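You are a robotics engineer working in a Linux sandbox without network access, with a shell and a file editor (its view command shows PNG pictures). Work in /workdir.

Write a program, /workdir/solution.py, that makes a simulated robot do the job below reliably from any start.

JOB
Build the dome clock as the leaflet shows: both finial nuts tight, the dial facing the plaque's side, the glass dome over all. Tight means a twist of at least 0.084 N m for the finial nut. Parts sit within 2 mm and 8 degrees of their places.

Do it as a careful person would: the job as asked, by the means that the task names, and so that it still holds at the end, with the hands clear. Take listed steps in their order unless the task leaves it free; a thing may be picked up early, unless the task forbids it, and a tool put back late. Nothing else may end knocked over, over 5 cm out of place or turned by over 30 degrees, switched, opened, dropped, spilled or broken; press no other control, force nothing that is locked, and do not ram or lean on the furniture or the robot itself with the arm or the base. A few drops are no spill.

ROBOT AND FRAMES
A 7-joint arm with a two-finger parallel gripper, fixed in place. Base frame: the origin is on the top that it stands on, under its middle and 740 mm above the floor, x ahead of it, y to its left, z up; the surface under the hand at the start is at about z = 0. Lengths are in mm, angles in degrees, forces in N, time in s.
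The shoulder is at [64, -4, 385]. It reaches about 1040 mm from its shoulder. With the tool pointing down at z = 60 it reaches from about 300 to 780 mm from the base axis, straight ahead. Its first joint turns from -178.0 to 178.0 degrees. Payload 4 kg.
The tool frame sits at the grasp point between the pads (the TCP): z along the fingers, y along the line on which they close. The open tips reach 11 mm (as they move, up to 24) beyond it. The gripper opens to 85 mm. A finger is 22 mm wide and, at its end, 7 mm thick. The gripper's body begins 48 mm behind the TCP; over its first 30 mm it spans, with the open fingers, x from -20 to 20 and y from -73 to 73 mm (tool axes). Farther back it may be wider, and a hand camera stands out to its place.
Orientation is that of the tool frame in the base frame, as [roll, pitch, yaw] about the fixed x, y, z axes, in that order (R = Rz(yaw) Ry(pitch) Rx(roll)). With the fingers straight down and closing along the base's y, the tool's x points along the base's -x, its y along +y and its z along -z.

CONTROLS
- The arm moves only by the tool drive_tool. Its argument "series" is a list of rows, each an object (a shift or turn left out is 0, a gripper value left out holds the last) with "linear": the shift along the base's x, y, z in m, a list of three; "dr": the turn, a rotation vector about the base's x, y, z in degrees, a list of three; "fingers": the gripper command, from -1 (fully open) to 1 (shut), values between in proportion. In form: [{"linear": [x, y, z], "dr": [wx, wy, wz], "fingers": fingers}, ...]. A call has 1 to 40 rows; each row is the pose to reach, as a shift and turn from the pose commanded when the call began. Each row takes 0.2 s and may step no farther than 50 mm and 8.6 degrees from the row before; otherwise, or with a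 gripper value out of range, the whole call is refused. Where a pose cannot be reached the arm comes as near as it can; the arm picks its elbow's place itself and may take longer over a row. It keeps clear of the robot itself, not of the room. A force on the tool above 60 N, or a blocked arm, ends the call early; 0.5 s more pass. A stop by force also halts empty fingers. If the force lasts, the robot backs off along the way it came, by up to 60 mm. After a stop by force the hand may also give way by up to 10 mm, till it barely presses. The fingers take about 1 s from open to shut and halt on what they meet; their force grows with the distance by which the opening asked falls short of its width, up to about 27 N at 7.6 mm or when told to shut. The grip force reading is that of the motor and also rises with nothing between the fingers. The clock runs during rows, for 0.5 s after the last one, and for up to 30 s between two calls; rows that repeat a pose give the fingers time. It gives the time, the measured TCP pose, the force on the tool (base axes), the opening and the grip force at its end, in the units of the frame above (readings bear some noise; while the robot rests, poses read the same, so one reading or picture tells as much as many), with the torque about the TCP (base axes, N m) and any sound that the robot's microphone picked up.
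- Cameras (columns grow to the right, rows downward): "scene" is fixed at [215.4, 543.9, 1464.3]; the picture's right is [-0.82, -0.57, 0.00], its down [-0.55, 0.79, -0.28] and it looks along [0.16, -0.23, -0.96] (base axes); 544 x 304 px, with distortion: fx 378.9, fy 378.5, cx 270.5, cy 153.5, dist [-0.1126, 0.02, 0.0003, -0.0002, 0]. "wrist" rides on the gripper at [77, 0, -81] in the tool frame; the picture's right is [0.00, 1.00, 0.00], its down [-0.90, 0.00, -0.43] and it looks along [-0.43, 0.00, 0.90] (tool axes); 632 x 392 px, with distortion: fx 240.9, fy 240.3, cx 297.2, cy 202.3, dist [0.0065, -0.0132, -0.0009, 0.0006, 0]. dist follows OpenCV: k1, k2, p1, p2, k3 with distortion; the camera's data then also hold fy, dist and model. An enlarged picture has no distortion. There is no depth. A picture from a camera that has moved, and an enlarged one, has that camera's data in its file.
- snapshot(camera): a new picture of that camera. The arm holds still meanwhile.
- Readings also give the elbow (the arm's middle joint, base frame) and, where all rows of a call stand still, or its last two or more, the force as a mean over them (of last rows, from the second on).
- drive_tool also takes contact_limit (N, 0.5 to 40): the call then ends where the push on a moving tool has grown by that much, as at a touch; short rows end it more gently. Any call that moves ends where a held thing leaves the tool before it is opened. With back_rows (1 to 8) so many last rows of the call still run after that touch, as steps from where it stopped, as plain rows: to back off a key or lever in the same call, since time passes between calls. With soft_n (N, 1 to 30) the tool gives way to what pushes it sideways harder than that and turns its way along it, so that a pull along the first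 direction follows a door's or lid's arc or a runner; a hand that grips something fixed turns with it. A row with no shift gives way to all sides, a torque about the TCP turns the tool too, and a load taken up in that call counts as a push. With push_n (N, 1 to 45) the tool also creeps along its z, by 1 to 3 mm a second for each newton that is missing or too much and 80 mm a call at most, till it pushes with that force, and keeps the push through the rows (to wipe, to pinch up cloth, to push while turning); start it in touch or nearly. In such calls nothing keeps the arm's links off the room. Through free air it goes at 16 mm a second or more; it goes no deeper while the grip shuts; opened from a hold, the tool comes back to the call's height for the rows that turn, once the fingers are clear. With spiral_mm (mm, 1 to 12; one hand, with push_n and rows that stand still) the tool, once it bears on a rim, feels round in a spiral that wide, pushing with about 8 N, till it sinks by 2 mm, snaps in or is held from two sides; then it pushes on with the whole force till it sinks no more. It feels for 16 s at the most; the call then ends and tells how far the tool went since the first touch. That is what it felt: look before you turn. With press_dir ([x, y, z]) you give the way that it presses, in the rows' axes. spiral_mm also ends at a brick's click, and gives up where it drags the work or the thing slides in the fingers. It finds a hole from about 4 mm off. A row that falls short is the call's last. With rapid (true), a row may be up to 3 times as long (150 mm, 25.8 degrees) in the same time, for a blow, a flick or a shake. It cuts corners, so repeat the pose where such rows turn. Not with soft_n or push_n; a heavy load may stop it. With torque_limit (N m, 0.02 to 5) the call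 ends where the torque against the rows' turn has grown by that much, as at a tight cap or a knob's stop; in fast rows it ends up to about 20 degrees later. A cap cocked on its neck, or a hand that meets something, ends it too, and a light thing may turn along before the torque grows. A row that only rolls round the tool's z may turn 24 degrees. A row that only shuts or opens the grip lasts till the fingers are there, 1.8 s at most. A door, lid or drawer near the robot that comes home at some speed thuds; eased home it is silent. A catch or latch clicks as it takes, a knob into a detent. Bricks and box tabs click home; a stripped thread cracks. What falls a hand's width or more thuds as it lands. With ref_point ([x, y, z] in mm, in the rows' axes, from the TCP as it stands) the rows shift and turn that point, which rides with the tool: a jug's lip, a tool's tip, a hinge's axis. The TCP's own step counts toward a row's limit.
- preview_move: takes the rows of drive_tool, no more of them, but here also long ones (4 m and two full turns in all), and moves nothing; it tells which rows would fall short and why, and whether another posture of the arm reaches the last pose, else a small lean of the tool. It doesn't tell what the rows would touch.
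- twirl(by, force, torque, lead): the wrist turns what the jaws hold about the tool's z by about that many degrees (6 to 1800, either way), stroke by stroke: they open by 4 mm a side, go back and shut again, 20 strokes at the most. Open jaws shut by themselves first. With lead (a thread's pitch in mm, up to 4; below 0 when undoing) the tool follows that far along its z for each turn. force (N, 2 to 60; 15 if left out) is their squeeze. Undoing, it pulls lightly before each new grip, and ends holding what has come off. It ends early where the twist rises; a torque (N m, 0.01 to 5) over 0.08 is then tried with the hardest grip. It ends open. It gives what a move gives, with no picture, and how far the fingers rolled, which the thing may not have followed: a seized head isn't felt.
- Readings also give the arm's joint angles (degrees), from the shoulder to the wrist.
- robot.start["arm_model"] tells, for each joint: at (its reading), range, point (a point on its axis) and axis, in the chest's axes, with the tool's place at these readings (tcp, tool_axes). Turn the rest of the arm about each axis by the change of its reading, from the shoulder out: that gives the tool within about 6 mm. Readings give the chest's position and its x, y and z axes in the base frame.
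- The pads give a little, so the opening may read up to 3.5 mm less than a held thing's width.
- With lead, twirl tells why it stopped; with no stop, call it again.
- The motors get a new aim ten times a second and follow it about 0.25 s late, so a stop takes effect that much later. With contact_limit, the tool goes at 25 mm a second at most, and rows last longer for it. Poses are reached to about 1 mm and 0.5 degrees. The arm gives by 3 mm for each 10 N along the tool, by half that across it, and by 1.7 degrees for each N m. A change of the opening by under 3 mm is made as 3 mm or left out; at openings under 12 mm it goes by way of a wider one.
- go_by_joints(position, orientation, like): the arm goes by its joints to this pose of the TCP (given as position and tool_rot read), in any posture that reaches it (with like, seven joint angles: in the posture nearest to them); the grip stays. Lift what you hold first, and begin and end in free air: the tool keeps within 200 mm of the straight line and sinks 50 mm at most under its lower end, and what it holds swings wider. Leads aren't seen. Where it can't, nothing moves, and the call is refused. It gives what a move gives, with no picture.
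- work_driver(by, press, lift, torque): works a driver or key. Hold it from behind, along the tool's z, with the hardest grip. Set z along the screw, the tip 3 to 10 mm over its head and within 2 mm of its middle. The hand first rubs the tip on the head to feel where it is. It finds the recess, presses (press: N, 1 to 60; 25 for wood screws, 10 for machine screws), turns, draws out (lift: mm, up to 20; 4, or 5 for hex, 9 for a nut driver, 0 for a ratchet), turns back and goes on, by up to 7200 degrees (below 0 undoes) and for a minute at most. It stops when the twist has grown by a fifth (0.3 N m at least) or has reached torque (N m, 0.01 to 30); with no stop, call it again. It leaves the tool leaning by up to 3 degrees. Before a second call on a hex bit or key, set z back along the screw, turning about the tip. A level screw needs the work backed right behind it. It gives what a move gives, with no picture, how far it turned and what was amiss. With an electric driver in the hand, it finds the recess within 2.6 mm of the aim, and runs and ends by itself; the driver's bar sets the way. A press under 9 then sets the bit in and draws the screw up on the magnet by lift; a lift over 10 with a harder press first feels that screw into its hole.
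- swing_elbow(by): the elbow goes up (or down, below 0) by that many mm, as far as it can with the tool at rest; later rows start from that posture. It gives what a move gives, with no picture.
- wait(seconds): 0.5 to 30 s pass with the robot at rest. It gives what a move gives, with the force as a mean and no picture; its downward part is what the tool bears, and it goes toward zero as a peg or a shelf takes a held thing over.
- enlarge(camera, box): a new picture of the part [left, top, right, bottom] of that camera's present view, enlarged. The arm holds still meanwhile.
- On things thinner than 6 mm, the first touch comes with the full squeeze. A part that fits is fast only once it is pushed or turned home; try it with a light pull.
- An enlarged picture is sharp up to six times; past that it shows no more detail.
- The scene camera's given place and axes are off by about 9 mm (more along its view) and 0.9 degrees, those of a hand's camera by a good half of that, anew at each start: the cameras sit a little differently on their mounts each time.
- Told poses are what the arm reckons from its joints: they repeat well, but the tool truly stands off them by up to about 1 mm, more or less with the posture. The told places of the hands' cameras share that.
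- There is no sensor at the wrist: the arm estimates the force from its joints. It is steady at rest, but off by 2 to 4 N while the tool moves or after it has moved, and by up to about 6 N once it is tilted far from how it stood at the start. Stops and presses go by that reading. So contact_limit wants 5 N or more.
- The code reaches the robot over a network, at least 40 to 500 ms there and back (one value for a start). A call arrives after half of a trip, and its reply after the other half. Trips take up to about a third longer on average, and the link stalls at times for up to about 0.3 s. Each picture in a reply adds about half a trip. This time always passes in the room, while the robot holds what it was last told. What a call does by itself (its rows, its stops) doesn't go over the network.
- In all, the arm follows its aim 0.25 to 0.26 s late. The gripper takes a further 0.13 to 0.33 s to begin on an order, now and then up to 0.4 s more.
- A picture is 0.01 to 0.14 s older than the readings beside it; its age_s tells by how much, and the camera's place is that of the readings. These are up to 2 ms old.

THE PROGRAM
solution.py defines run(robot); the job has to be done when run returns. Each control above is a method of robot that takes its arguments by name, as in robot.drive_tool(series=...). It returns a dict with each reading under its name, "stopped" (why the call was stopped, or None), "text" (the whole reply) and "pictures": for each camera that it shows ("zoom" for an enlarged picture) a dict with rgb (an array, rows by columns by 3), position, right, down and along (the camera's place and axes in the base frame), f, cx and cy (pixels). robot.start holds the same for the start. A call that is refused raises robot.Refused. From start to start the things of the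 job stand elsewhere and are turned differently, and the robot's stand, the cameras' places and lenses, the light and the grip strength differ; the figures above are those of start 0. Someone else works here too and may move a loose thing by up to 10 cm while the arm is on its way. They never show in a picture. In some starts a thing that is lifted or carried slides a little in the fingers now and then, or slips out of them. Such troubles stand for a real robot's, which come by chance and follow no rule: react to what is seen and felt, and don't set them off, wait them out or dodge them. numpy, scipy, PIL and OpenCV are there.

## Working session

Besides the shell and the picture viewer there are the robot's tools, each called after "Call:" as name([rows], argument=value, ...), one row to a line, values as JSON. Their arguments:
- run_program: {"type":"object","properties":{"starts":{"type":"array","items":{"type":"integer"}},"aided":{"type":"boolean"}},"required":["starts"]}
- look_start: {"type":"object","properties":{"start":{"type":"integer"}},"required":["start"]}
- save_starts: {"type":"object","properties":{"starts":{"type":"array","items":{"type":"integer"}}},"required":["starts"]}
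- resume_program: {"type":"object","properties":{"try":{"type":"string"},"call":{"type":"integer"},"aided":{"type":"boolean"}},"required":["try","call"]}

Start 0 reads:
clock: 0.0
position: [378.1, 390.8, 330.2]
tool_rot: [179.9, 0.0, 180.0]
contact_force: [0.0, 0.0, 0.0]
wrist_torque: [0.0, 0.0, 0.0]
finger_gap: 85.1
gripper_force: 0.0
joint angles: [46.0, 30.2, -7.5, 80.6, 4.0, 69.5, 126.0]
elbow: [210.0, 148.0, 749.1]
chest position: [0.0, -0.1, 384.8]
chest axes: [[1.0, 0.0002, 0.0], [-0.0002, 1.0, 0.0], [0.0, 0.0, 1.0]]
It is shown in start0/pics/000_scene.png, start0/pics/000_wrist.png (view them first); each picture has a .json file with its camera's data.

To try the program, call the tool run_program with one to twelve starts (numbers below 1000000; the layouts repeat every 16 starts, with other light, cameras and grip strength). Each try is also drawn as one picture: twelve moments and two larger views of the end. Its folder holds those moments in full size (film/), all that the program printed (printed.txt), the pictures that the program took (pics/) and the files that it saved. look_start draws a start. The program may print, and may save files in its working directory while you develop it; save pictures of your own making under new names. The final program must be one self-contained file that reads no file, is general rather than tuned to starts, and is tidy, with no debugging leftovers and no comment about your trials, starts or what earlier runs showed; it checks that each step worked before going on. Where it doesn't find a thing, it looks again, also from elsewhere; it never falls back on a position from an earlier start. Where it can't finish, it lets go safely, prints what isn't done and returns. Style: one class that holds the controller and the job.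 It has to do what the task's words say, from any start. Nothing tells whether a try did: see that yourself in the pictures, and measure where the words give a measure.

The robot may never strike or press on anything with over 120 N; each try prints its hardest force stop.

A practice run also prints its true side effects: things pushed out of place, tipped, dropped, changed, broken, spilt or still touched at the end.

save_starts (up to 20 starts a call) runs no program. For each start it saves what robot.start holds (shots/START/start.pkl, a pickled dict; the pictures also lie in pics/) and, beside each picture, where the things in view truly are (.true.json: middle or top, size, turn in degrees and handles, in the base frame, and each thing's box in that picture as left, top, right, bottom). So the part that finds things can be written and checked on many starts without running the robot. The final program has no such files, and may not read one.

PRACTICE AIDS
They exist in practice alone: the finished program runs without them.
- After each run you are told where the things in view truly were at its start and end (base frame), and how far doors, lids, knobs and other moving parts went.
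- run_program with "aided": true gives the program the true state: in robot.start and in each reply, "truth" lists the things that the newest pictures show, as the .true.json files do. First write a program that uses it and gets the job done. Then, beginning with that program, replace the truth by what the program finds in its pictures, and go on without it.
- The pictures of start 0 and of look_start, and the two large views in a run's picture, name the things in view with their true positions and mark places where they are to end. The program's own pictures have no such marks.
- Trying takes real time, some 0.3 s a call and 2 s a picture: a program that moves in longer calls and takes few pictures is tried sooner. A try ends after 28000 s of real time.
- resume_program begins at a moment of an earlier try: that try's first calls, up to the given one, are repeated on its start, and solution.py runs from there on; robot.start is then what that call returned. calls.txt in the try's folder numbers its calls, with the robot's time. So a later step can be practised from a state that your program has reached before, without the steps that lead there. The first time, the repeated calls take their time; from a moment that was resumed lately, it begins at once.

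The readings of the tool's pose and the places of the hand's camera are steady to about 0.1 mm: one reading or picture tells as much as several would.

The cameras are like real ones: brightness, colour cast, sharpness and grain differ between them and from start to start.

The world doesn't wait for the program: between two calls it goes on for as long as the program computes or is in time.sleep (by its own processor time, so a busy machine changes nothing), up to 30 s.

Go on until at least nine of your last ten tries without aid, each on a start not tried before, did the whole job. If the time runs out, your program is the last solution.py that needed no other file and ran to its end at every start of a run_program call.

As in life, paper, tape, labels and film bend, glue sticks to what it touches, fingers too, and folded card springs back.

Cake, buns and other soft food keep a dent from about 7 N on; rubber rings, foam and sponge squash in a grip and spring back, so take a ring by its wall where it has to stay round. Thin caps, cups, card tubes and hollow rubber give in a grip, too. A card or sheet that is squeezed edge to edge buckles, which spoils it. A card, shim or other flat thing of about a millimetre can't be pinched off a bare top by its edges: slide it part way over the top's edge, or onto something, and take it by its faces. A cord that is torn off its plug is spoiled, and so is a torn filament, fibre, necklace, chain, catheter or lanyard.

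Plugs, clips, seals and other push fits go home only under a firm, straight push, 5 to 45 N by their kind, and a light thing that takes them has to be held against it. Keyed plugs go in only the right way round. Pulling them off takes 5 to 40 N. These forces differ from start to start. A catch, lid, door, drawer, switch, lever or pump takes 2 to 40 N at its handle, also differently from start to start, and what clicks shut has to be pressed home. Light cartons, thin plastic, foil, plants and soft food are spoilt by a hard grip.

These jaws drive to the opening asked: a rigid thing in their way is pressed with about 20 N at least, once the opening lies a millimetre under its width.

```bash
cd /workdir; ls -laR . | head -50; cat start0/pics/*.json; nproc; free -g; python3 -c "import cv2, scipy, numpy; print(cv2.__version__, scipy.__version__, numpy.__version__)"
```

```text
.:
total 16
drwxr-xr-x  4 agent agent 4096 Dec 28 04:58 .
drwxr-xr-x 22 root  root  4096 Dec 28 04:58 ..
drwxr-xr-x  2 agent agent 4096 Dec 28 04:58 pics
drwxr-xr-x  3 agent agent 4096 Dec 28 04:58 start0

./pics:
total 8
drwxr-xr-x 2 agent agent 4096 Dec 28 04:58 .
drwxr-xr-x 4 agent agent 4096 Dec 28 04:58 ..

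./start0:
total 12
drwxr-xr-x 3 agent agent 4096 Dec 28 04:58 .
drwxr-xr-x 4 agent agent 4096 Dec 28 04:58 ..
drwxr-xr-x 2 agent agent 4096 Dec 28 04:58 pics

./start0/pics:
total 672
drwxr-xr-x 2 agent agent   4096 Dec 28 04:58 .
drwxr-xr-x 3 agent agent   4096 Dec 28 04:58 ..
-rw-r--r-- 1 agent agent    272 Jan  1  1970 000_scene.json
-rw-r--r-- 1 agent agent 268133 Jan  1  1970 000_scene.png
-rw-r--r-- 1 agent agent    269 Jan  1  1970 000_wrist.json
-rw-r--r-- 1 agent agent 400820 Jan  1  1970 000_wrist.png
{"position": [215.4, 543.9, 1464.3], "right": [-0.8182, -0.575, 0.0], "down": [-0.5519, 0.7853, -0.2806], "along": [0.1614, -0.2296, -0.9598], "f": 378.9, "cx": 270.5, "cy": 153.5, "fy": 378.5, "dist": [-0.1126, 0.02, 0.0003, -0.0002, 0], "model": "radial", "age_s": 0.05}{"position": [301.0, 390.3, 411.4], "right": [-0.0011, 1.0, 0.0015], "down": [0.9028, 0.0003, 0.4301], "along": [0.43, 0.0018, -0.9028], "f": 240.9, "cx": 297.2, "cy": 202.3, "fy": 240.3, "dist": [0.0065, -0.0132, -0.0009, 0.0006, 0], "model": "radial", "age_s": 0.036}2
               total        used        free      shared  buff/cache   available
Mem:               3           0           3           0           0           3
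Swap:              0           0           0
4.12.0 1.16.1 2.3.5
```

View /workdir/start0/pics/000_scene.png

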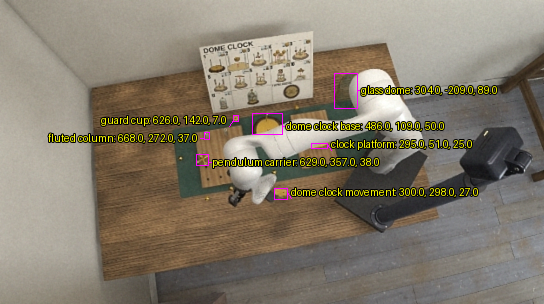

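View /workdir/start0/pics/000_wrist.png

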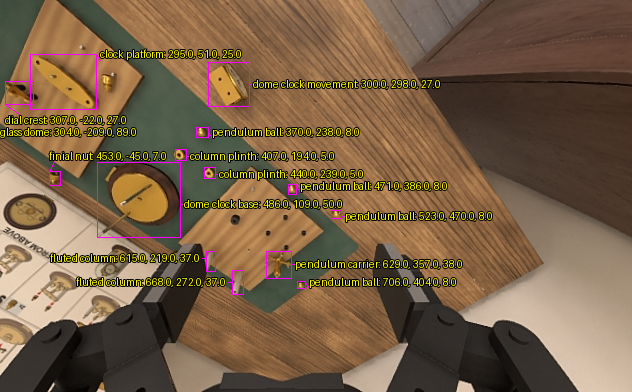

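Call:
save_starts(starts=[0,1,2,3,4,5,6,7,8,9,10,11,12,13,14,15])

```text
shots/0: start.pkl, pics/000_scene.true.json, pics/000_wrist.true.json
shots/1: start.pkl, pics/000_scene.true.json, pics/000_wrist.true.json
shots/2: start.pkl, pics/000_scene.true.json, pics/000_wrist.true.json
shots/3: start.pkl, pics/000_scene.true.json, pics/000_wrist.true.json
shots/4: start.pkl, pics/000_scene.true.json, pics/000_wrist.true.json
shots/5: start.pkl, pics/000_scene.true.json, pics/000_wrist.true.json
shots/6: start.pkl, pics/000_scene.true.json, pics/000_wrist.true.json
shots/7: start.pkl, pics/000_scene.true.json, pics/000_wrist.true.json
shots/8: start.pkl, pics/000_scene.true.json, pics/000_wrist.true.json
shots/9: start.pkl, pics/000_scene.true.json, pics/000_wrist.true.json
shots/10: start.pkl, pics/000_scene.true.json, pics/000_wrist.true.json
shots/11: start.pkl, pics/000_scene.true.json, pics/000_wrist.true.json
shots/12: start.pkl, pics/000_scene.true.json, pics/000_wrist.true.json
shots/13: start.pkl, pics/000_scene.true.json, pics/000_wrist.true.json
shots/14: start.pkl, pics/000_scene.true.json, pics/000_wrist.true.json
shots/15: start.pkl, pics/000_scene.true.json, pics/000_wrist.true.json
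```

```bash
cd /workdir; ls -R shots/0; cat shots/0/pics/*.true.json; python3 -c "
import pickle,pprint
s=pickle.load(open('shots/0/start.pkl','rb'))
for k,v in s.items():
    if k=='pictures':
        for kk,vv in v.items():
            print(kk,{a:(b.shape if hasattr(b,'shape') and b.ndim==3 else b) for a,b in vv.items()})
    else: print(k,':',v)
"
```

```text
shots/0:
pics
start.pkl

shots/0/pics:
000_scene.json
000_scene.png
000_scene.true.json
000_wrist.json
000_wrist.png
000_wrist.true.json
{"time_s": 0.0, "things": [{"name": "dome clock base", "centre": [486.0, 109.0, 50.0], "size": [128.0, 130.0, 99.0], "yaw": -45.0, "tilt": 0, "foot_top_z": [0.0, 99.0], "box": [252, 113, 282, 134]}, {"name": "guard cup", "centre": [626.0, 142.0, 7.0], "size": [23.0, 23.0, 13.0], "yaw": 10.0, "tilt": 0, "foot_top_z": [0.0, 13.0], "box": [233, 115, 238, 121]}, {"name": "pendulum carrier", "centre": [629.0, 357.0, 38.0], "size": [41.0, 41.0, 58.0], "yaw": 113.0, "tilt": 0, "foot_top_z": [9.0, 67.0], "box": [196, 154, 208, 165]}, {"name": "pendulum ball", "centre": [706.0, 404.0, 8.0], "size": [16.0, 16.0, 16.0], "yaw": -39.0, "tilt": 0, "foot_top_z": [0.0, 16.0]}, {"name": "pendulum ball", "centre": [370.0, 238.0, 8.0], "size": [16.0, 16.0, 16.0], "yaw": 60.0, "tilt": 0, "foot_top_z": [0.0, 16.0]}, {"name": "pendulum ball", "centre": [523.0, 470.0, 8.0], "size": [16.0, 16.0, 16.0], "yaw": 22.0, "tilt": 116, "foot_top_z": [-6.0, 21.0]}, {"name": "pendulum ball", "centre": [471.0, 386.0, 8.0], "size": [16.0, 16.0, 16.0], "yaw": 162.0, "tilt": 0, "foot_top_z": [0.0, 16.0]}, {"name": "column plinth", "centre": [440.0, 239.0, 5.0], "size": [16.0, 16.0, 10.0], "yaw": 80.0, "tilt": 0, "foot_top_z": [0.0, 10.0]}, {"name": "fluted column", "centre": [668.0, 272.0, 37.0], "size": [11.0, 12.0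, 56.0], "yaw": -135.0, "tilt": 0, "foot_top_z": [9.0, 65.0], "box": [204, 132, 209, 139]}, {"name": "column plinth", "centre": [407.0, 194.0, 5.0], "size": [16.0, 16.0, 10.0], "yaw": 137.0, "tilt": 0, "foot_top_z": [0.0, 10.0]}, {"name": "fluted column", "centre": [615.0, 219.0, 37.0], "size": [11.0, 12.0, 56.0], "yaw": -135.0, "tilt": 0, "foot_top_z": [9.0, 65.0]}, {"name": "clock platform", "centre": [295.0, 51.0, 25.0], "size": [94.0, 26.0, 12.0], "yaw": -135.0, "tilt": 0, "foot_top_z": [19.0, 31.0], "box": [311, 143, 327, 148]}, {"name": "dome clock movement", "centre": [300.0, 298.0, 27.0], "size": [52.0, 29.0, 54.0], "yaw": -152.0, "tilt": 0, "foot_top_z": [0.0, 54.0], "box": [274, 188, 287, 199]}, {"name": "dial crest", "centre": [307.0, -22.0, 27.0], "size": [38.0, 4.0, 26.0], "yaw": -135.0, "tilt": 0, "foot_top_z": [14.0, 40.0]}, {"name": "glass dome", "centre": [304.0, -209.0, 89.0], "size": [104.0, 106.0, 178.0], "yaw": -170.0, "tilt": 0, "foot_top_z": [0.0, 178.0], "box": [334, 73, 357, 108]}, {"name": "finial nut", "centre": [453.0, -45.0, 7.0], "size": [13.0, 14.0, 25.0], "yaw": -30.0, "tilt": 90, "foot_top_z": [0.0, 13.0]}]}{"time_s": 0.0, "things": [{"name": "dome clock base", "centre": [486.0, 109.0, 50.0], "size": [128.0, 130.0, 99.0], "yaw": -45.0, "tilt": 0, "foot_top_z": [0.0, 99.0], "box": [97, 162, 180, 237]}, {"name": "guard cup", "centre": [626.0, 142.0, 7.0], "size": [23.0, 23.0, 13.0], "yaw": 10.0, "tilt": 0, "foot_top_z": [0.0, 13.0]}, {"name": "pendulum carrier", "centre": [629.0, 357.0, 38.0], "size": [41.0, 41.0, 58.0], "yaw": 113.0, "tilt": 0, "foot_top_z": [9.0, 67.0], "box": [266, 251, 291, 278]}, {"name": "pendulum ball", "centre": [706.0, 404.0, 8.0], "size": [16.0, 16.0, 16.0], "yaw": -39.0, "tilt": 0, "foot_top_z": [0.0, 16.0], "box":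 [297, 281, 305, 288]}, {"name": "pendulum ball", "centre": [370.0, 238.0, 8.0], "size": [16.0, 16.0, 16.0], "yaw": 60.0, "tilt": 0, "foot_top_z": [0.0, 16.0], "box": [196, 127, 208, 137]}, {"name": "pendulum ball", "centre": [523.0, 470.0, 8.0], "size": [16.0, 16.0, 16.0], "yaw": 22.0, "tilt": 116, "foot_top_z": [-6.0, 21.0], "box": [331, 210, 341, 218]}, {"name": "pendulum ball", "centre": [471.0, 386.0, 8.0], "size": [16.0, 16.0, 16.0], "yaw": 162.0, "tilt": 0, "foot_top_z": [0.0, 16.0], "box": [288, 184, 296, 194]}, {"name": "column plinth", "centre": [440.0, 239.0, 5.0], "size": [16.0, 16.0, 10.0], "yaw": 80.0, "tilt": 0, "foot_top_z": [0.0, 10.0], "box": [204, 167, 215, 178]}, {"name": "fluted column", "centre": [668.0, 272.0, 37.0], "size": [11.0, 12.0, 56.0], "yaw": -135.0, "tilt": 0, "foot_top_z": [9.0, 65.0], "box": [232, 270, 243, 294]}, {"name": "column plinth", "centre": [407.0, 194.0, 5.0], "size": [16.0, 16.0, 10.0], "yaw": 137.0, "tilt": 0, "foot_top_z": [0.0, 10.0], "box": [175, 149, 186, 160]}, {"name": "fluted column", "centre": [615.0, 219.0, 37.0], "size": [11.0, 12.0, 56.0], "yaw": -135.0, "tilt": 0, "foot_top_z": [9.0, 65.0], "box": [206, 251, 215, 271]}, {"name": "clock platform", "centre": [295.0, 51.0, 25.0], "size": [94.0, 26.0, 12.0], "yaw": -135.0, "tilt": 0, "foot_top_z": [19.0, 31.0], "box": [30, 54, 96, 109]}, {"name": "dome clock movement", "centre": [300.0, 298.0, 27.0], "size": [52.0, 29.0, 54.0], "yaw": -152.0, "tilt": 0, "foot_top_z": [0.0, 54.0], "box": [208, 62, 249, 106]}, {"name": "dial crest", "centre": [307.0, -22.0, 27.0], "size": [38.0, 4.0, 26.0], "yaw": -135.0, "tilt": 0, "foot_top_z": [14.0, 40.0], "box": [5, 81, 33, 104]}, {"name": "glass dome", "centre": [304.0, -209.0, 89.0], "size": [104.0, 106.0, 178.0], "yaw": -170.0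, "tilt": 0, "foot_top_z": [0.0, 178.0], "box": [-77, 58, -28, 137]}, {"name": "finial nut", "centre": [453.0, -45.0, 7.0], "size": [13.0, 14.0, 25.0], "yaw": -30.0, "tilt": 90, "foot_top_z": [0.0, 13.0], "box": [49, 171, 60, 185]}]}stopped : None
text : clock: 0.0
position: [378.1, 390.8, 330.2]
tool_rot: [179.9, 0.0, 180.0]
contact_force: [0.0, 0.0, 0.0]
wrist_torque: [0.0, 0.0, 0.0]
finger_gap: 85.1
gripper_force: 0.0
joint angles: [46.0, 30.2, -7.5, 80.6, 4.0, 69.5, 126.0]
elbow: [210.0, 148.0, 749.1]
chest position: [0.0, -0.1, 384.8]
chest axes: [[1.0, 0.0002, 0.0], [-0.0002, 1.0, 0.0], [0.0, 0.0, 1.0]]
clock : 0.0
position : [378.1, 390.8, 330.2]
tool_rot : [179.9, 0.0, 180.0]
contact_force : [0.0, 0.0, 0.0]
wrist_torque : [0.0, 0.0, 0.0]
finger_gap : 85.1
gripper_force : 0.0
joint angles : [46.0, 30.2, -7.5, 80.6, 4.0, 69.5, 126.0]
elbow : [210.0, 148.0, 749.1]
chest position : [0.0, -0.1, 384.8]
chest axes : [[1.0, 0.0002, 0.0], [-0.0002, 1.0, 0.0], [0.0, 0.0, 1.0]]
scene {'position': array([ 215.4,  543.9, 1464.3]), 'right': array([-0.8182, -0.575 ,  0.    ]), 'down': array([-0.5519,  0.7853, -0.2806]), 'along': array([ 0.1614, -0.2296, -0.9598]), 'f': 378.9, 'cx': 270.5, 'cy': 153.5, 'fy': 378.5, 'dist': array([-0.1126,  0.02  ,  0.0003, -0.0002,  0.    ]), 'model': 'radial', 'age_s': 0.05, 'rgb': (304, 544, 3)}
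wrist {'position': array([301. , 390.3, 411.4]), 'right': array([-0.0011,  1.    ,  0.0015]), 'down': array([9.028e-01, 3.000e-04, 4.301e-01]), 'along': array([ 0.43  ,  0.0018, -0.9028]), 'f': 240.9, 'cx': 297.2, 'cy': 202.3, 'fy': 240.3, 'dist': array([ 0.0065, -0.0132, -0.0009,  0.0006,  0.    ]), 'model': 'radial', 'age_s': 0.036, 'rgb': (392, 632, 3)}
arm_model : {'at': [46.05, 30.15, -7.54, 80.55, 4.0, 69.47, 125.99], 'range': [[-175.0, 175.0], [-126.0, 126.0], [-175.0, 175.0], [2.0, 145.0], [-175.0, 175.0], [-117.0, 117.0], [-175.0, 175.0]], 'point': [[60.0, 0.0, -128.3], [63.9, -3.7, 0.0], [141.8, 67.9, 181.9], [210.1, 147.9, 364.3], [319.9, 309.7, 291.9], [378.1, 390.1, 254.9], [378.0, 390.5, 87.4]], 'axis': [[0.0, 0.0, 1.0], [-0.7199, 0.694, 0.0], [-0.3486, -0.3616, -0.8647], [-0.7925, 0.6063, 0.0659], [-0.5509, -0.758, 0.3493], [-0.8088, 0.5881, 0.0006], [-0.0004, -0.0016, 1.0]], 'slides': [False, False, False, False, False, False, False], 'tcp': [378.1, 390.7, -54.6], 'tool_axes': [[-1.0, 0.0005, -0.0004], [0.0005, 1.0, 0.0016], [0.0004, 0.0016, -1.0]]}
```

```bash
cd /workdir; cat > show_truth.py <<'E'
import json,sys
for s in range(16):
    t=json.load(open(f'shots/{s}/pics/000_scene.true.json'))['things']
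    w=json.load(open(f'shots/{s}/pics/000_wrist.true.json'))['things']
    print('--- start',s,len(t),len(w))
    for x in t:
        print('  ',x['name'].ljust(22),x['centre'],x['size'],'yaw',x['yaw'],'tilt',x['tilt'],x['foot_top_z'], [k for k in x if k not in('name','centre','size','yaw','tilt','foot_top_z','box')])
E
python3 show_truth.py | head -150
```

```text
--- start 0 16 16
   dome clock base        [486.0, 109.0, 50.0] [128.0, 130.0, 99.0] yaw -45.0 tilt 0 [0.0, 99.0] []
   guard cup              [626.0, 142.0, 7.0] [23.0, 23.0, 13.0] yaw 10.0 tilt 0 [0.0, 13.0] []
   pendulum carrier       [629.0, 357.0, 38.0] [41.0, 41.0, 58.0] yaw 113.0 tilt 0 [9.0, 67.0] []
   pendulum ball          [706.0, 404.0, 8.0] [16.0, 16.0, 16.0] yaw -39.0 tilt 0 [0.0, 16.0] []
   pendulum ball          [370.0, 238.0, 8.0] [16.0, 16.0, 16.0] yaw 60.0 tilt 0 [0.0, 16.0] []
   pendulum ball          [523.0, 470.0, 8.0] [16.0, 16.0, 16.0] yaw 22.0 tilt 116 [-6.0, 21.0] []
   pendulum ball          [471.0, 386.0, 8.0] [16.0, 16.0, 16.0] yaw 162.0 tilt 0 [0.0, 16.0] []
   column plinth          [440.0, 239.0, 5.0] [16.0, 16.0, 10.0] yaw 80.0 tilt 0 [0.0, 10.0] []
   fluted column          [668.0, 272.0, 37.0] [11.0, 12.0, 56.0] yaw -135.0 tilt 0 [9.0, 65.0] []
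   column plinth          [407.0, 194.0, 5.0] [16.0, 16.0, 10.0] yaw 137.0 tilt 0 [0.0, 10.0] []
   fluted column          [615.0, 219.0, 37.0] [11.0, 12.0, 56.0] yaw -135.0 tilt 0 [9.0, 65.0] []
   clock platform         [295.0, 51.0, 25.0] [94.0, 26.0, 12.0] yaw -135.0 tilt 0 [19.0, 31.0] []
   dome clock movement    [300.0, 298.0, 27.0] [52.0, 29.0, 54.0] yaw -152.0 tilt 0 [0.0, 54.0] []
   dial crest             [307.0, -22.0, 27.0] [38.0, 4.0, 26.0] yaw -135.0 tilt 0 [14.0, 40.0] []
   glass dome             [304.0, -209.0, 89.0] [104.0, 106.0, 178.0] yaw -170.0 tilt 0 [0.0, 178.0] []
   finial nut             [453.0, -45.0, 7.0] [13.0, 14.0, 25.0] yaw -30.0 tilt 90 [0.0, 13.0] []
--- start 1 16 16
   dome clock base        [339.0, 341.0, 50.0] [128.0, 130.0, 99.0] yaw 123.0 tilt 0 [0.0, 99.0] []
   guard cup              [468.0, 553.0, 7.0] [23.0, 23.0, 13.0] yaw -38.0 tilt 0 [0.0, 13.0] []
   pendulum carrier       [703.0, 446.0, 29.0] [41.0, 41.0, 58.0] yaw 104.0 tilt 0 [0.0, 58.0] []
   pendulum ball          [742.0, 409.0, 8.0] [16.0, 16.0, 16.0] yaw -85.0 tilt 0 [0.0, 16.0] []
   pendulum ball          [621.0, 322.0, 17.0] [16.0, 16.0, 16.0] yaw -40.0 tilt 0 [9.0, 25.0] []
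   pendulum ball          [489.0, 156.0, 8.0] [16.0, 16.0, 16.0] yaw 143.0 tilt 0 [0.0, 16.0] []
   pendulum ball          [551.0, 238.0, 8.0] [16.0, 16.0, 16.0] yaw 32.0 tilt 0 [0.0, 16.0] []
   column plinth          [513.0, 200.0, 5.0] [16.0, 16.0, 10.0] yaw -85.0 tilt 0 [0.0, 10.0] []
   fluted column          [671.0, 342.0, 37.0] [11.0, 12.0, 56.0] yaw -136.0 tilt 0 [9.0, 65.0] []
   column plinth          [460.0, 289.0, 5.0] [16.0, 16.0, 10.0] yaw 43.0 tilt 0 [0.0, 10.0] []
   fluted column          [617.0, 289.0, 37.0] [11.0, 12.0, 56.0] yaw -136.0 tilt 0 [9.0, 65.0] []
   clock platform         [268.0, 146.0, 25.0] [94.0, 26.0, 12.0] yaw -135.0 tilt 0 [19.0, 31.0] []
   dome clock movement    [430.0, 52.0, 30.0] [52.0, 29.0, 54.0] yaw 134.0 tilt 68 [-4.0, 64.0] []
   dial crest             [279.0, 72.0, 27.0] [38.0, 4.0, 26.0] yaw -135.0 tilt 0 [14.0, 40.0] []
   glass dome             [241.0, -60.0, 89.0] [104.0, 106.0, 178.0] yaw -136.0 tilt 0 [0.0, 178.0] []
   finial nut             [442.0, 166.0, 7.0] [13.0, 14.0, 25.0] yaw 138.0 tilt 90 [0.0, 13.0] []
--- start 2 16 16
   dome clock base        [306.0, 370.0, 50.0] [128.0, 130.0, 99.0] yaw -166.0 tilt 0 [0.0, 99.0] []
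   guard cup              [163.0, 508.0, 7.0] [23.0, 23.0, 13.0] yaw 140.0 tilt 0 [0.0, 13.0] []
   pendulum carrier       [122.0, 569.0, 29.0] [41.0, 41.0, 58.0] yaw -112.0 tilt 0 [0.0, 58.0] []
   pendulum ball          [126.0, 321.0, 8.0] [16.0, 16.0, 16.0] yaw -37.0 tilt 0 [0.0, 16.0] []
   pendulum ball          [398.0, 508.0, 17.0] [16.0, 16.0, 16.0] yaw 57.0 tilt 0 [9.0, 25.0] []
   pendulum ball          [161.0, 709.0, 8.0] [16.0, 16.0, 16.0] yaw -39.0 tilt 0 [0.0, 16.0] []
   column plinth          [195.0, 421.0, 5.0] [16.0, 16.0, 10.0] yaw 115.0 tilt 0 [0.0, 10.0] []
   fluted column          [424.0, 644.0, 37.0] [11.0, 12.0, 56.0] yaw -98.0 tilt 0 [9.0, 65.0] []
   column plinth          [443.0, 409.0, 5.0] [16.0, 16.0, 10.0] yaw 11.0 tilt 0 [0.0, 10.0] []
   fluted column          [413.0, 570.0, 37.0] [11.0, 12.0, 56.0] yaw -98.0 tilt 0 [9.0, 65.0] []
   clock platform         [284.0, 186.0, 25.0] [94.0, 26.0, 12.0] yaw -89.0 tilt 0 [19.0, 31.0] []
   dome clock movement    [427.0, 318.0, 27.0] [52.0, 29.0, 54.0] yaw 98.0 tilt 0 [0.0, 54.0] []
   dial crest             [344.0, 143.0, 27.0] [38.0, 4.0, 26.0] yaw -89.0 tilt 0 [14.0, 40.0] []
   glass dome             [327.0, -8.0, 89.0] [104.0, 106.0, 178.0] yaw 160.0 tilt 0 [0.0, 178.0] []
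   finial nut             [152.0, 219.0, 7.0] [13.0, 14.0, 25.0] yaw -165.0 tilt 90 [0.0, 13.0] []
   finial nut             [167.0, 45.0, 7.0] [13.0, 14.0, 25.0] yaw 114.0 tilt 90 [0.0, 13.0] []
--- start 3 16 16
   dome clock base        [509.0, 156.0, 50.0] [128.0, 130.0, 99.0] yaw -135.0 tilt 0 [0.0, 99.0] []
   guard cup              [664.0, 113.0, 7.0] [23.0, 23.0, 13.0] yaw 167.0 tilt 0 [0.0, 13.0] []
   pendulum carrier       [455.0, 252.0, 29.0] [41.0, 41.0, 58.0] yaw -54.0 tilt 0 [0.0, 58.0] []
   pendulum ball          [450.0, 318.0, 8.0] [16.0, 16.0, 16.0] yaw 164.0 tilt 0 [0.0, 16.0] []
   pendulum ball          [756.0, 441.0, 8.0] [16.0, 16.0, 16.0] yaw -71.0 tilt 60 [-5.0, 22.0] []
   pendulum ball          [710.0, 151.0, 8.0] [16.0, 16.0, 16.0] yaw -7.0 tilt 0 [0.0, 16.0] []
   pendulum ball          [690.0, 268.0, 17.0] [16.0, 16.0, 16.0] yaw 154.0 tilt 0 [9.0, 25.0] []
   column plinth          [412.0, 485.0, 5.0] [16.0, 16.0, 10.0] yaw -125.0 tilt 0 [0.0, 10.0] []
   fluted column          [760.0, 300.0, 37.0] [11.0, 12.0, 56.0] yaw -133.0 tilt 0 [9.0, 65.0] []
   column plinth          [536.0, 38.0, 5.0] [16.0, 16.0, 10.0] yaw -47.0 tilt 0 [0.0, 10.0] []
   fluted column          [709.0, 246.0, 37.0] [11.0, 12.0, 56.0] yaw -133.0 tilt 0 [9.0, 65.0] []
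   clock platform         [356.0, 40.0, 25.0] [94.0, 26.0, 12.0] yaw -140.0 tilt 0 [19.0, 31.0] []
   dome clock movement    [294.0, 272.0, 27.0] [52.0, 29.0, 54.0] yaw 11.0 tilt 0 [0.0, 54.0] []
   dial crest             [362.0, -34.0, 27.0] [38.0, 4.0, 26.0] yaw -140.0 tilt 0 [14.0, 40.0] []
   glass dome             [262.0, -114.0, 89.0] [104.0, 106.0, 178.0] yaw -113.0 tilt 0 [0.0, 178.0] []
   finial nut             [389.0, -93.0, 16.0] [13.0, 14.0, 25.0] yaw 47.0 tilt 90 [9.0, 22.0] []
--- start 4 16 16
   dome clock base        [532.0, 75.0, 50.0] [128.0, 130.0, 99.0] yaw 42.0 tilt 0 [0.0, 99.0] []
   guard cup              [820.0, 252.0, 7.0] [23.0, 23.0, 13.0] yaw -10.0 tilt 0 [0.0, 13.0] []
   pendulum carrier       [488.0, 311.0, 29.0] [41.0, 41.0, 58.0] yaw 64.0 tilt 0 [0.0, 58.0] []
   pendulum ball          [428.0, 189.0, 8.0] [16.0, 16.0, 16.0] yaw 170.0 tilt 0 [0.0, 16.0] []
   pendulum ball          [512.0, 215.0, 8.0] [16.0, 16.0, 16.0] yaw 100.0 tilt 0 [0.0, 16.0] []
   pendulum ball          [801.0, 261.0, 8.0] [16.0, 16.0, 16.0] yaw -174.0 tilt 100 [-1.0, 17.0] []
   pendulum ball          [660.0, 206.0, 17.0] [16.0, 16.0, 16.0] yaw -30.0 tilt 0 [9.0, 25.0] []
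   column plinth          [594.0, 251.0, 14.0] [16.0, 16.0, 10.0] yaw -126.0 tilt 0 [9.0, 19.0] []
   fluted column          [744.0, 191.0, 37.0] [11.0, 12.0, 56.0] yaw -136.0 tilt 0 [9.0, 65.0] []
   column plinth          [621.0, 15.0, 5.0] [16.0, 16.0, 10.0] yaw -27.0 tilt 0 [0.0, 10.0] []
   fluted column          [690.0, 139.0, 37.0] [11.0, 12.0, 56.0] yaw -136.0 tilt 0 [9.0, 65.0] []
   clock platform         [377.0, -22.0, 25.0] [94.0, 26.0, 12.0] yaw -136.0 tilt 0 [19.0, 31.0] []
   dome clock movement    [406.0, 145.0, 27.0] [52.0, 29.0, 54.0] yaw -35.0 tilt 0 [0.0, 54.0] []
   dial crest             [387.0, -96.0, 27.0] [38.0, 4.0, 26.0] yaw -136.0 tilt 0 [14.0, 40.0] []
   glass dome             [216.0, -156.0, 89.0] [104.0, 106.0, 178.0] yaw -118.0 tilt 0 [0.0, 178.0] []
   finial nut             [287.0, 164.0, 7.0] [13.0, 14.0, 25.0] yaw -66.0 tilt 90 [0.0, 13.0] []
--- start 5 16 16
   dome clock base        [464.0, 123.0, 50.0] [128.0, 130.0, 99.0] yaw -133.0 tilt 0 [0.0, 99.0] []
   guard cup              [539.0, 199.0, 12.0] [23.0, 23.0, 13.0] yaw 6.0 tilt 68 [-6.0, 29.0] []
   pendulum carrier       [678.0, 251.0, 38.0] [41.0, 41.0, 58.0] yaw -141.0 tilt 0 [9.0, 67.0] []
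   pendulum ball          [756.0, 148.0, 8.0] [16.0, 16.0, 16.0] yaw -28.0 tilt 96 [-1.0, 16.0] []
   pendulum ball          [308.0, 163.0, 8.0] [16.0, 16.0, 16.0] yaw -166.0 tilt 0 [0.0, 16.0] []
   pendulum ball          [602.0, 375.0, 17.0] [16.0, 16.0, 16.0] yaw -21.0 tilt 0 [9.0, 25.0] []
   pendulum ball          [608.0, 81.0, 8.0] [16.0, 16.0, 16.0] yaw 120.0 tilt 0 [0.0, 16.0] []
   column plinth          [436.0, 340.0, 5.0] [16.0, 16.0, 10.0] yaw 35.0 tilt 0 [0.0, 10.0] []
   fluted column          [743.0, 260.0, 37.0] [11.0, 12.0, 56.0] yaw -118.0 tilt 0 [9.0, 65.0] []
   column plinth          [535.0, 375.0, 5.0] [16.0, 16.0, 10.0] yaw 31.0 tilt 0 [0.0, 10.0] []
   fluted column          [708.0, 194.0, 37.0] [11.0, 12.0, 56.0] yaw -118.0 tilt 0 [9.0, 65.0] []
   clock platform         [350.0, -11.0, 25.0] [94.0, 26.0, 12.0] yaw -133.0 tilt 0 [19.0, 31.0] []
   dome clock movement    [354.0, 221.0, 27.0] [52.0, 29.0, 54.0] yaw -122.0 tilt 0 [0.0, 54.0] []
   dial crest             [364.0, -84.0, 27.0] [38.0, 4.0, 26.0] yaw -133.0 tilt 0 [14.0, 40.0] []
   glass dome             [288.0, -243.0, 89.0] [104.0, 106.0, 178.0] yaw 161.0 tilt 0 [0.0, 178.0] []
   finial nut             [450.0, -140.0, 7.0] [13.0, 14.0, 25.0] yaw -159.0 tilt 90 [-3.0, 16.0] []
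--- start 6 16 16
   dome clock base        [566.0, 101.0, 50.0] [128.0, 130.0, 99.0] yaw -134.0 tilt 0 [0.0, 99.0] []
   guard cup              [719.0, 129.0, 11.0] [23.0, 23.0, 13.0] yaw -43.0 tilt 69 [-2.0, 24.0] []
   pendulum carrier       [518.0, 354.0, 29.0] [41.0, 41.0, 58.0] yaw 139.0 tilt 0 [0.0, 58.0] []
   pendulum ball          [776.0, 391.0, 8.0] [16.0, 16.0, 16.0] yaw 124.0 tilt 0 [0.0, 16.0] []
   pendulum ball          [764.0, 353.0, 8.0] [16.0, 16.0, 16.0] yaw -13.0 tilt 0 [0.0, 16.0] []
   pendulum ball          [530.0, 340.0, 8.0] [16.0, 16.0, 16.0] yaw 45.0 tilt 79 [-1.0, 17.0] []
   pendulum ball          [627.0, 432.0, 8.0] [16.0, 16.0, 16.0] yaw 117.0 tilt 0 [0.0, 16.0] []
   column plinth          [653.0, 271.0, 14.0] [16.0, 16.0, 10.0] yaw -10.0 tilt 0 [9.0, 19.0] []
   fluted column          [774.0, 237.0, 37.0] [11.0, 12.0, 56.0] yaw -135.0 tilt 0 [9.0, 65.0] []
   column plinth          [450.0, 363.0, 5.0] [16.0, 16.0, 10.0] yaw 168.0 tilt 0 [0.0, 10.0] []
   fluted column          [721.0, 184.0, 37.0] [11.0, 12.0, 56.0] yaw -135.0 tilt 0 [9.0, 65.0] []
   clock platform         [325.0, 52.0, 25.0] [94.0, 26.0, 12.0] yaw -131.0 tilt 0 [19.0, 31.0] []
   dome clock movement    [680.0, 59.0, 27.0] [52.0, 29.0, 54.0] yaw -21.0 tilt 0 [0.0, 54.0] []
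   dial crest             [341.0, -20.0, 27.0] [38.0, 4.0, 26.0] yaw -131.0 tilt 0 [14.0, 40.0] []
   glass dome             [241.0, -147.0, 89.0] [104.0, 106.0, 178.0] yaw -40.0 tilt 0 [0.0, 178.0] []
   finial nut             [475.0, 295.0, 7.0] [13.0, 14.0, 25.0] yaw -122.0 tilt 90 [0.0, 13.0] []
--- start 7 16 16
   dome clock base        [473.0, 149.0, 50.0] [128.0, 130.0, 99.0] yaw -134.0 tilt 0 [0.0, 99.0] []
   guard cup              [716.0, 288.0, 16.0] [23.0, 23.0, 13.0] yaw -80.0 tilt 0 [9.0, 22.0] []
   pendulum carrier       [517.0, 480.0, 29.0] [41.0, 41.0, 58.0] yaw 50.0 tilt 0 [0.0, 58.0] []
   pendulum ball          [571.0, 274.0, 17.0] [16.0, 16.0, 16.0] yaw -88.0 tilt 0 [9.0, 25.0] []
   pendulum ball          [499.0, 422.0, 8.0] [16.0, 16.0, 16.0] yaw -160.0 tilt 0 [0.0, 16.0] []
   pendulum ball          [658.0, 391.0, 8.0] [16.0, 16.0, 16.0] yaw 50.0 tilt 0 [0.0, 16.0] []
   pendulum ball          [303.0, 265.0, 8.0] [16.0, 16.0, 16.0] yaw -170.0 tilt 0 [0.0, 16.0] []
   column plinth          [648.0, 430.0, 5.0] [16.0, 16.0, 10.0] yaw 144.0 tilt 0 [0.0, 10.0] []
   fluted column          [668.0, 272.0, 37.0] [11.0, 12.0, 56.0] yaw -135.0 tilt 0 [9.0, 65.0] []
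   column plinth          [749.0, 203.0, 5.0] [16.0, 16.0, 10.0] yaw -153.0 tilt 0 [0.0, 10.0] []
   fluted column          [615.0, 219.0, 37.0] [11.0, 12.0, 56.0] yaw -135.0 tilt 0 [9.0, 65.0] []
   clock platform         [305.0, 49.0, 25.0] [94.0, 26.0, 12.0] yaw -136.0 tilt 0 [19.0, 31.0] []
   dome clock movement    [172.0, 259.0, 27.0] [52.0, 29.0, 54.0] yaw 43.0 tilt 0 [0.0, 54.0] []
   dial crest             [315.0, -25.0, 27.0] [38.0, 4.0, 26.0] yaw -136.0 tilt 0 [14.0, 40.0] []
   glass dome             [196.0, -125.0, 89.0] [104.0, 106.0, 178.0] yaw 152.0 tilt 0 [0.0, 178.0] []
   finial nut             [310.0, 196.0, 7.0] [13.0, 14.0, 25.0] yaw -108.0 tilt 90 [-2.0, 15.0] []
--- start 8 16 16
   dome clock base        [368.0, 58.0, 50.0] [128.0, 130.0, 99.0] yaw 134.0 tilt 0 [0.0, 99.0] []
   guard cup              [435.0, -56.0, 7.0] [23.0, 23.0, 13.0] yaw 99.0 tilt 0 [0.0, 13.0] []
   pendulum carrier       [689.0, 220.0, 27.0] [41.0, 41.0, 58.0] yaw 68.0 tilt 24 [-8.0, 62.0] []
   pendulum ball          [605.0, 136.0, 17.0] [16.0, 16.0, 16.0] yaw -143.0 tilt 0 [9.0, 25.0] []
   pendulum ball          [482.0, -3.0, 8.0] [16.0, 16.0, 16.0] yaw 17.0 tilt 0 [0.0, 16.0] []
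   pendulum ball          [501.0, 209.0, 17.0] [16.0, 16.0, 16.0] yaw 14.0 tilt 0 [9.0, 25.0] []
   pendulum ball          [723.0, 122.0, 8.0] [16.0, 16.0, 16.0] yaw -165.0 tilt 0 [0.0, 16.0] []
   column plinth          [346.0, 223.0, 5.0] [16.0, 16.0, 10.0] yaw 122.0 tilt 0 [0.0, 10.0] []
   fluted column          [668.0, 131.0, 37.0] [11.0, 12.0, 56.0] yaw -135.0 tilt 0 [9.0, 65.0] []
   column plinth          [738.0, 53.0, 5.0] [16.0, 16.0, 10.0] yaw -127.0 tilt 0 [0.0, 10.0] []
   fluted column          [615.0, 78.0, 37.0] [11.0, 12.0, 56.0] yaw -135.0 tilt 0 [9.0, 65.0] []
   clock platform         [286.0, -88.0, 25.0] [94.0, 26.0, 12.0] yaw -135.0 tilt 0 [19.0, 31.0] []
   dome clock movement    [395.0, -230.0, 27.0] [52.0, 29.0, 54.0] yaw 56.0 tilt 0 [0.0, 54.0] []Traceback (most recent call last):
  File "/workdir/show_truth.py", line 7, in <module>
    print('  ',x['name'].ljust(22),x['centre'],x['size'],'yaw',x['yaw'],'tilt',x['tilt'],x['foot_top_z'], [k for k in x if k not in('name','centre','size','yaw','tilt','foot_top_z','box')])
    ~~~~~^^^^^^^^^^^^^^^^^^^^^^^^^^^^^^^^^^^^^^^^^^^^^^^^^^^^^^^^^^^^^^^^^^^^^^^^^^^^^^^^^^^^^^^^^^^^^^^^^^^^^^^^^^^^^^^^^^^^^^^^^^^^^^^^^^^^^^^^^^^^^^^^^^^^^^^^^^^^^^^^^^^^^^^^^^^^^^^^^^^^
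BrokenPipeError: [Errno 32] Broken pipe
```

```bash
cd /workdir; python3 -c "
import pickle,numpy as np,cv2
ims=[];ws=[]
for s in range(16):
    d=pickle.load(open(f'shots/{s}/start.pkl','rb'))
    print(s,d['position'],d['tool_rot'],d['chest position'],d['joint angles'],d['pictures']['scene']['rgb'].shape,d['pictures']['wrist']['rgb'].shape,d['pictures']['scene']['position'],d['pictures']['wrist']['f'],d['pictures']['scene']['f'])
    ims.append(cv2.resize(d['pictures']['scene']['rgb'],(544,304)));ws.append(cv2.resize(d['pictures']['wrist']['rgb'],(632,392)))
for k in range(2):
  g=np.vstack([np.hstack(ims[k*8+i*2:k*8+i*2+2]) for i in range(4)])
  cv2.imwrite(f'pics/scenes{k}.png',g[:,:,::-1])
"
```

```text
0 [378.1, 390.8, 330.2] [179.9, 0.0, 180.0] [0.0, -0.1, 384.8] [46.0, 30.2, -7.5, 80.6, 4.0, 69.5, 126.0] (304, 544, 3) (392, 632, 3) [ 215.4  543.9 1464.3] 240.9 378.9
1 [543.1, 24.1, 327.1] [-179.9, 0.1, 180.0] [0.0, -0.1, 384.8] [-28.7, 38.4, -55.5, 84.1, 32.2, 74.4, 150.3] (304, 544, 3) (392, 632, 3) [ 160.5  367.  1054.2] 240.9 325.5
2 [107.9, 413.5, 328.3] [-180.0, 0.0, 179.8] [0.0, -0.0, 384.7] [77.9, 19.3, -7.1, 98.2, 2.6, 62.6, 94.0] (304, 544, 3) (392, 632, 3) [ -51.   972.4 1208.2] 240.9 378.9
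3 [285.4, 361.7, 381.4] [-180.0, 0.0, -180.0] [0.1, -0.1, 384.8] [54.8, 17.7, -4.2, 90.0, 1.3, 72.3, 120.8] (304, 544, 3) (392, 632, 3) [705.6 766.6 879.6] 240.9 309.7
4 [388.6, 373.8, 279.5] [180.0, 0.0, -180.0] [0.2, 0.1, 384.8] [43.2, 32.4, -8.4, 86.9, 5.2, 61.0, 127.1] (304, 544, 3) (392, 632, 3) [ 438.   473.1 1046. ] 240.9 378.9
5 [471.5, -270.0, 333.6] [179.9, 0.1, 179.9] [-0.0, -0.1, 384.9] [-19.9, 28.8, 21.7, 83.5, -11.1, 69.9, -137.2] (304, 544, 3) (392, 632, 3) [ 146.1  193.8 1063.6] 240.9 328.2
6 [486.4, 15.5, 369.0] [-180.0, 0.0, 179.9] [-0.0, -0.0, 384.9] [-43.2, 44.6, -86.2, 90.1, 44.5, 87.2, 135.8] (304, 544, 3) (392, 632, 3) [762.6 690.  864.1] 240.9 306.9
7 [537.3, 138.7, 296.5] [180.0, 0.0, 180.0] [0.0, -0.2, 384.8] [-9.5, 38.1, -44.0, 84.5, 27.5, 68.4, 141.4] (304, 544, 3) (392, 632, 3) [ 309.   487.7 1095.8] 240.9 332.8
8 [506.0, 283.5, 304.5] [180.0, 0.1, -179.9] [-0.1, 0.2, 384.8] [24.7, 35.2, -13.2, 77.5, 8.2, 68.2, 141.4] (304, 544, 3) (392, 632, 3) [649.9 630.6 757.4] 240.9 326.4
9 [540.8, 55.9, 364.6] [-180.0, 0.0, 179.9] [-0.1, -0.1, 384.7] [-23.9, 35.5, -54.0, 79.5, 28.6, 79.2, 149.8] (304, 544, 3) (392, 632, 3) [ 169.2  288.  1084.1] 240.9 378.9
10 [186.5, 405.7, 371.5] [-180.0, 0.0, 180.0] [-0.1, 0.1, 384.8] [69.5, 17.9, -4.1, 91.5, 1.3, 70.6, 106.2] (304, 544, 3) (392, 632, 3) [1134.1 -214.8  741.8] 240.9 322.4
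11 [522.3, -150.8, 365.8] [180.0, 0.1, -179.9] [0.0, -0.1, 384.6] [11.1, 30.9, 48.7, 81.6, -23.3, 77.9, -141.5] (304, 544, 3) (392, 632, 3) [563.3 723.  901.8] 240.9 300.9
12 [-42.8, 418.0, 297.4] [180.0, 0.0, -180.0] [-0.1, -0.0, 384.9] [92.9, 23.8, -15.1, 98.6, 7.1, 58.5, 69.6] (304, 544, 3) (392, 632, 3) [  60.9 1008.7  774.4] 240.9 301.8
13 [220.9, 403.1, 355.6] [-180.0, 0.0, 180.0] [0.3, -0.1, 384.7] [63.7, 19.9, -6.1, 91.7, 2.3, 68.4, 109.7] (304, 544, 3) (392, 632, 3) [1076.7 -451.1  704.1] 240.9 375.5
14 [447.8, 307.8, 318.6] [-180.0, 0.1, -179.9] [0.0, 0.0, 384.7] [29.0, 30.4, -15.0, 83.5, 8.2, 67.2, 135.0] (304, 544, 3) (392, 632, 3) [673.1 640.3 946.2] 240.9 320.4
15 [538.8, 74.7, 297.7] [180.0, 0.0, -179.9] [-0.2, -0.0, 385.0] [-23.3, 41.3, -56.8, 86.8, 35.7, 71.4, 141.5] (304, 544, 3) (392, 632, 3) [ 361.3  815.6 1222.5] 240.9 378.9
```

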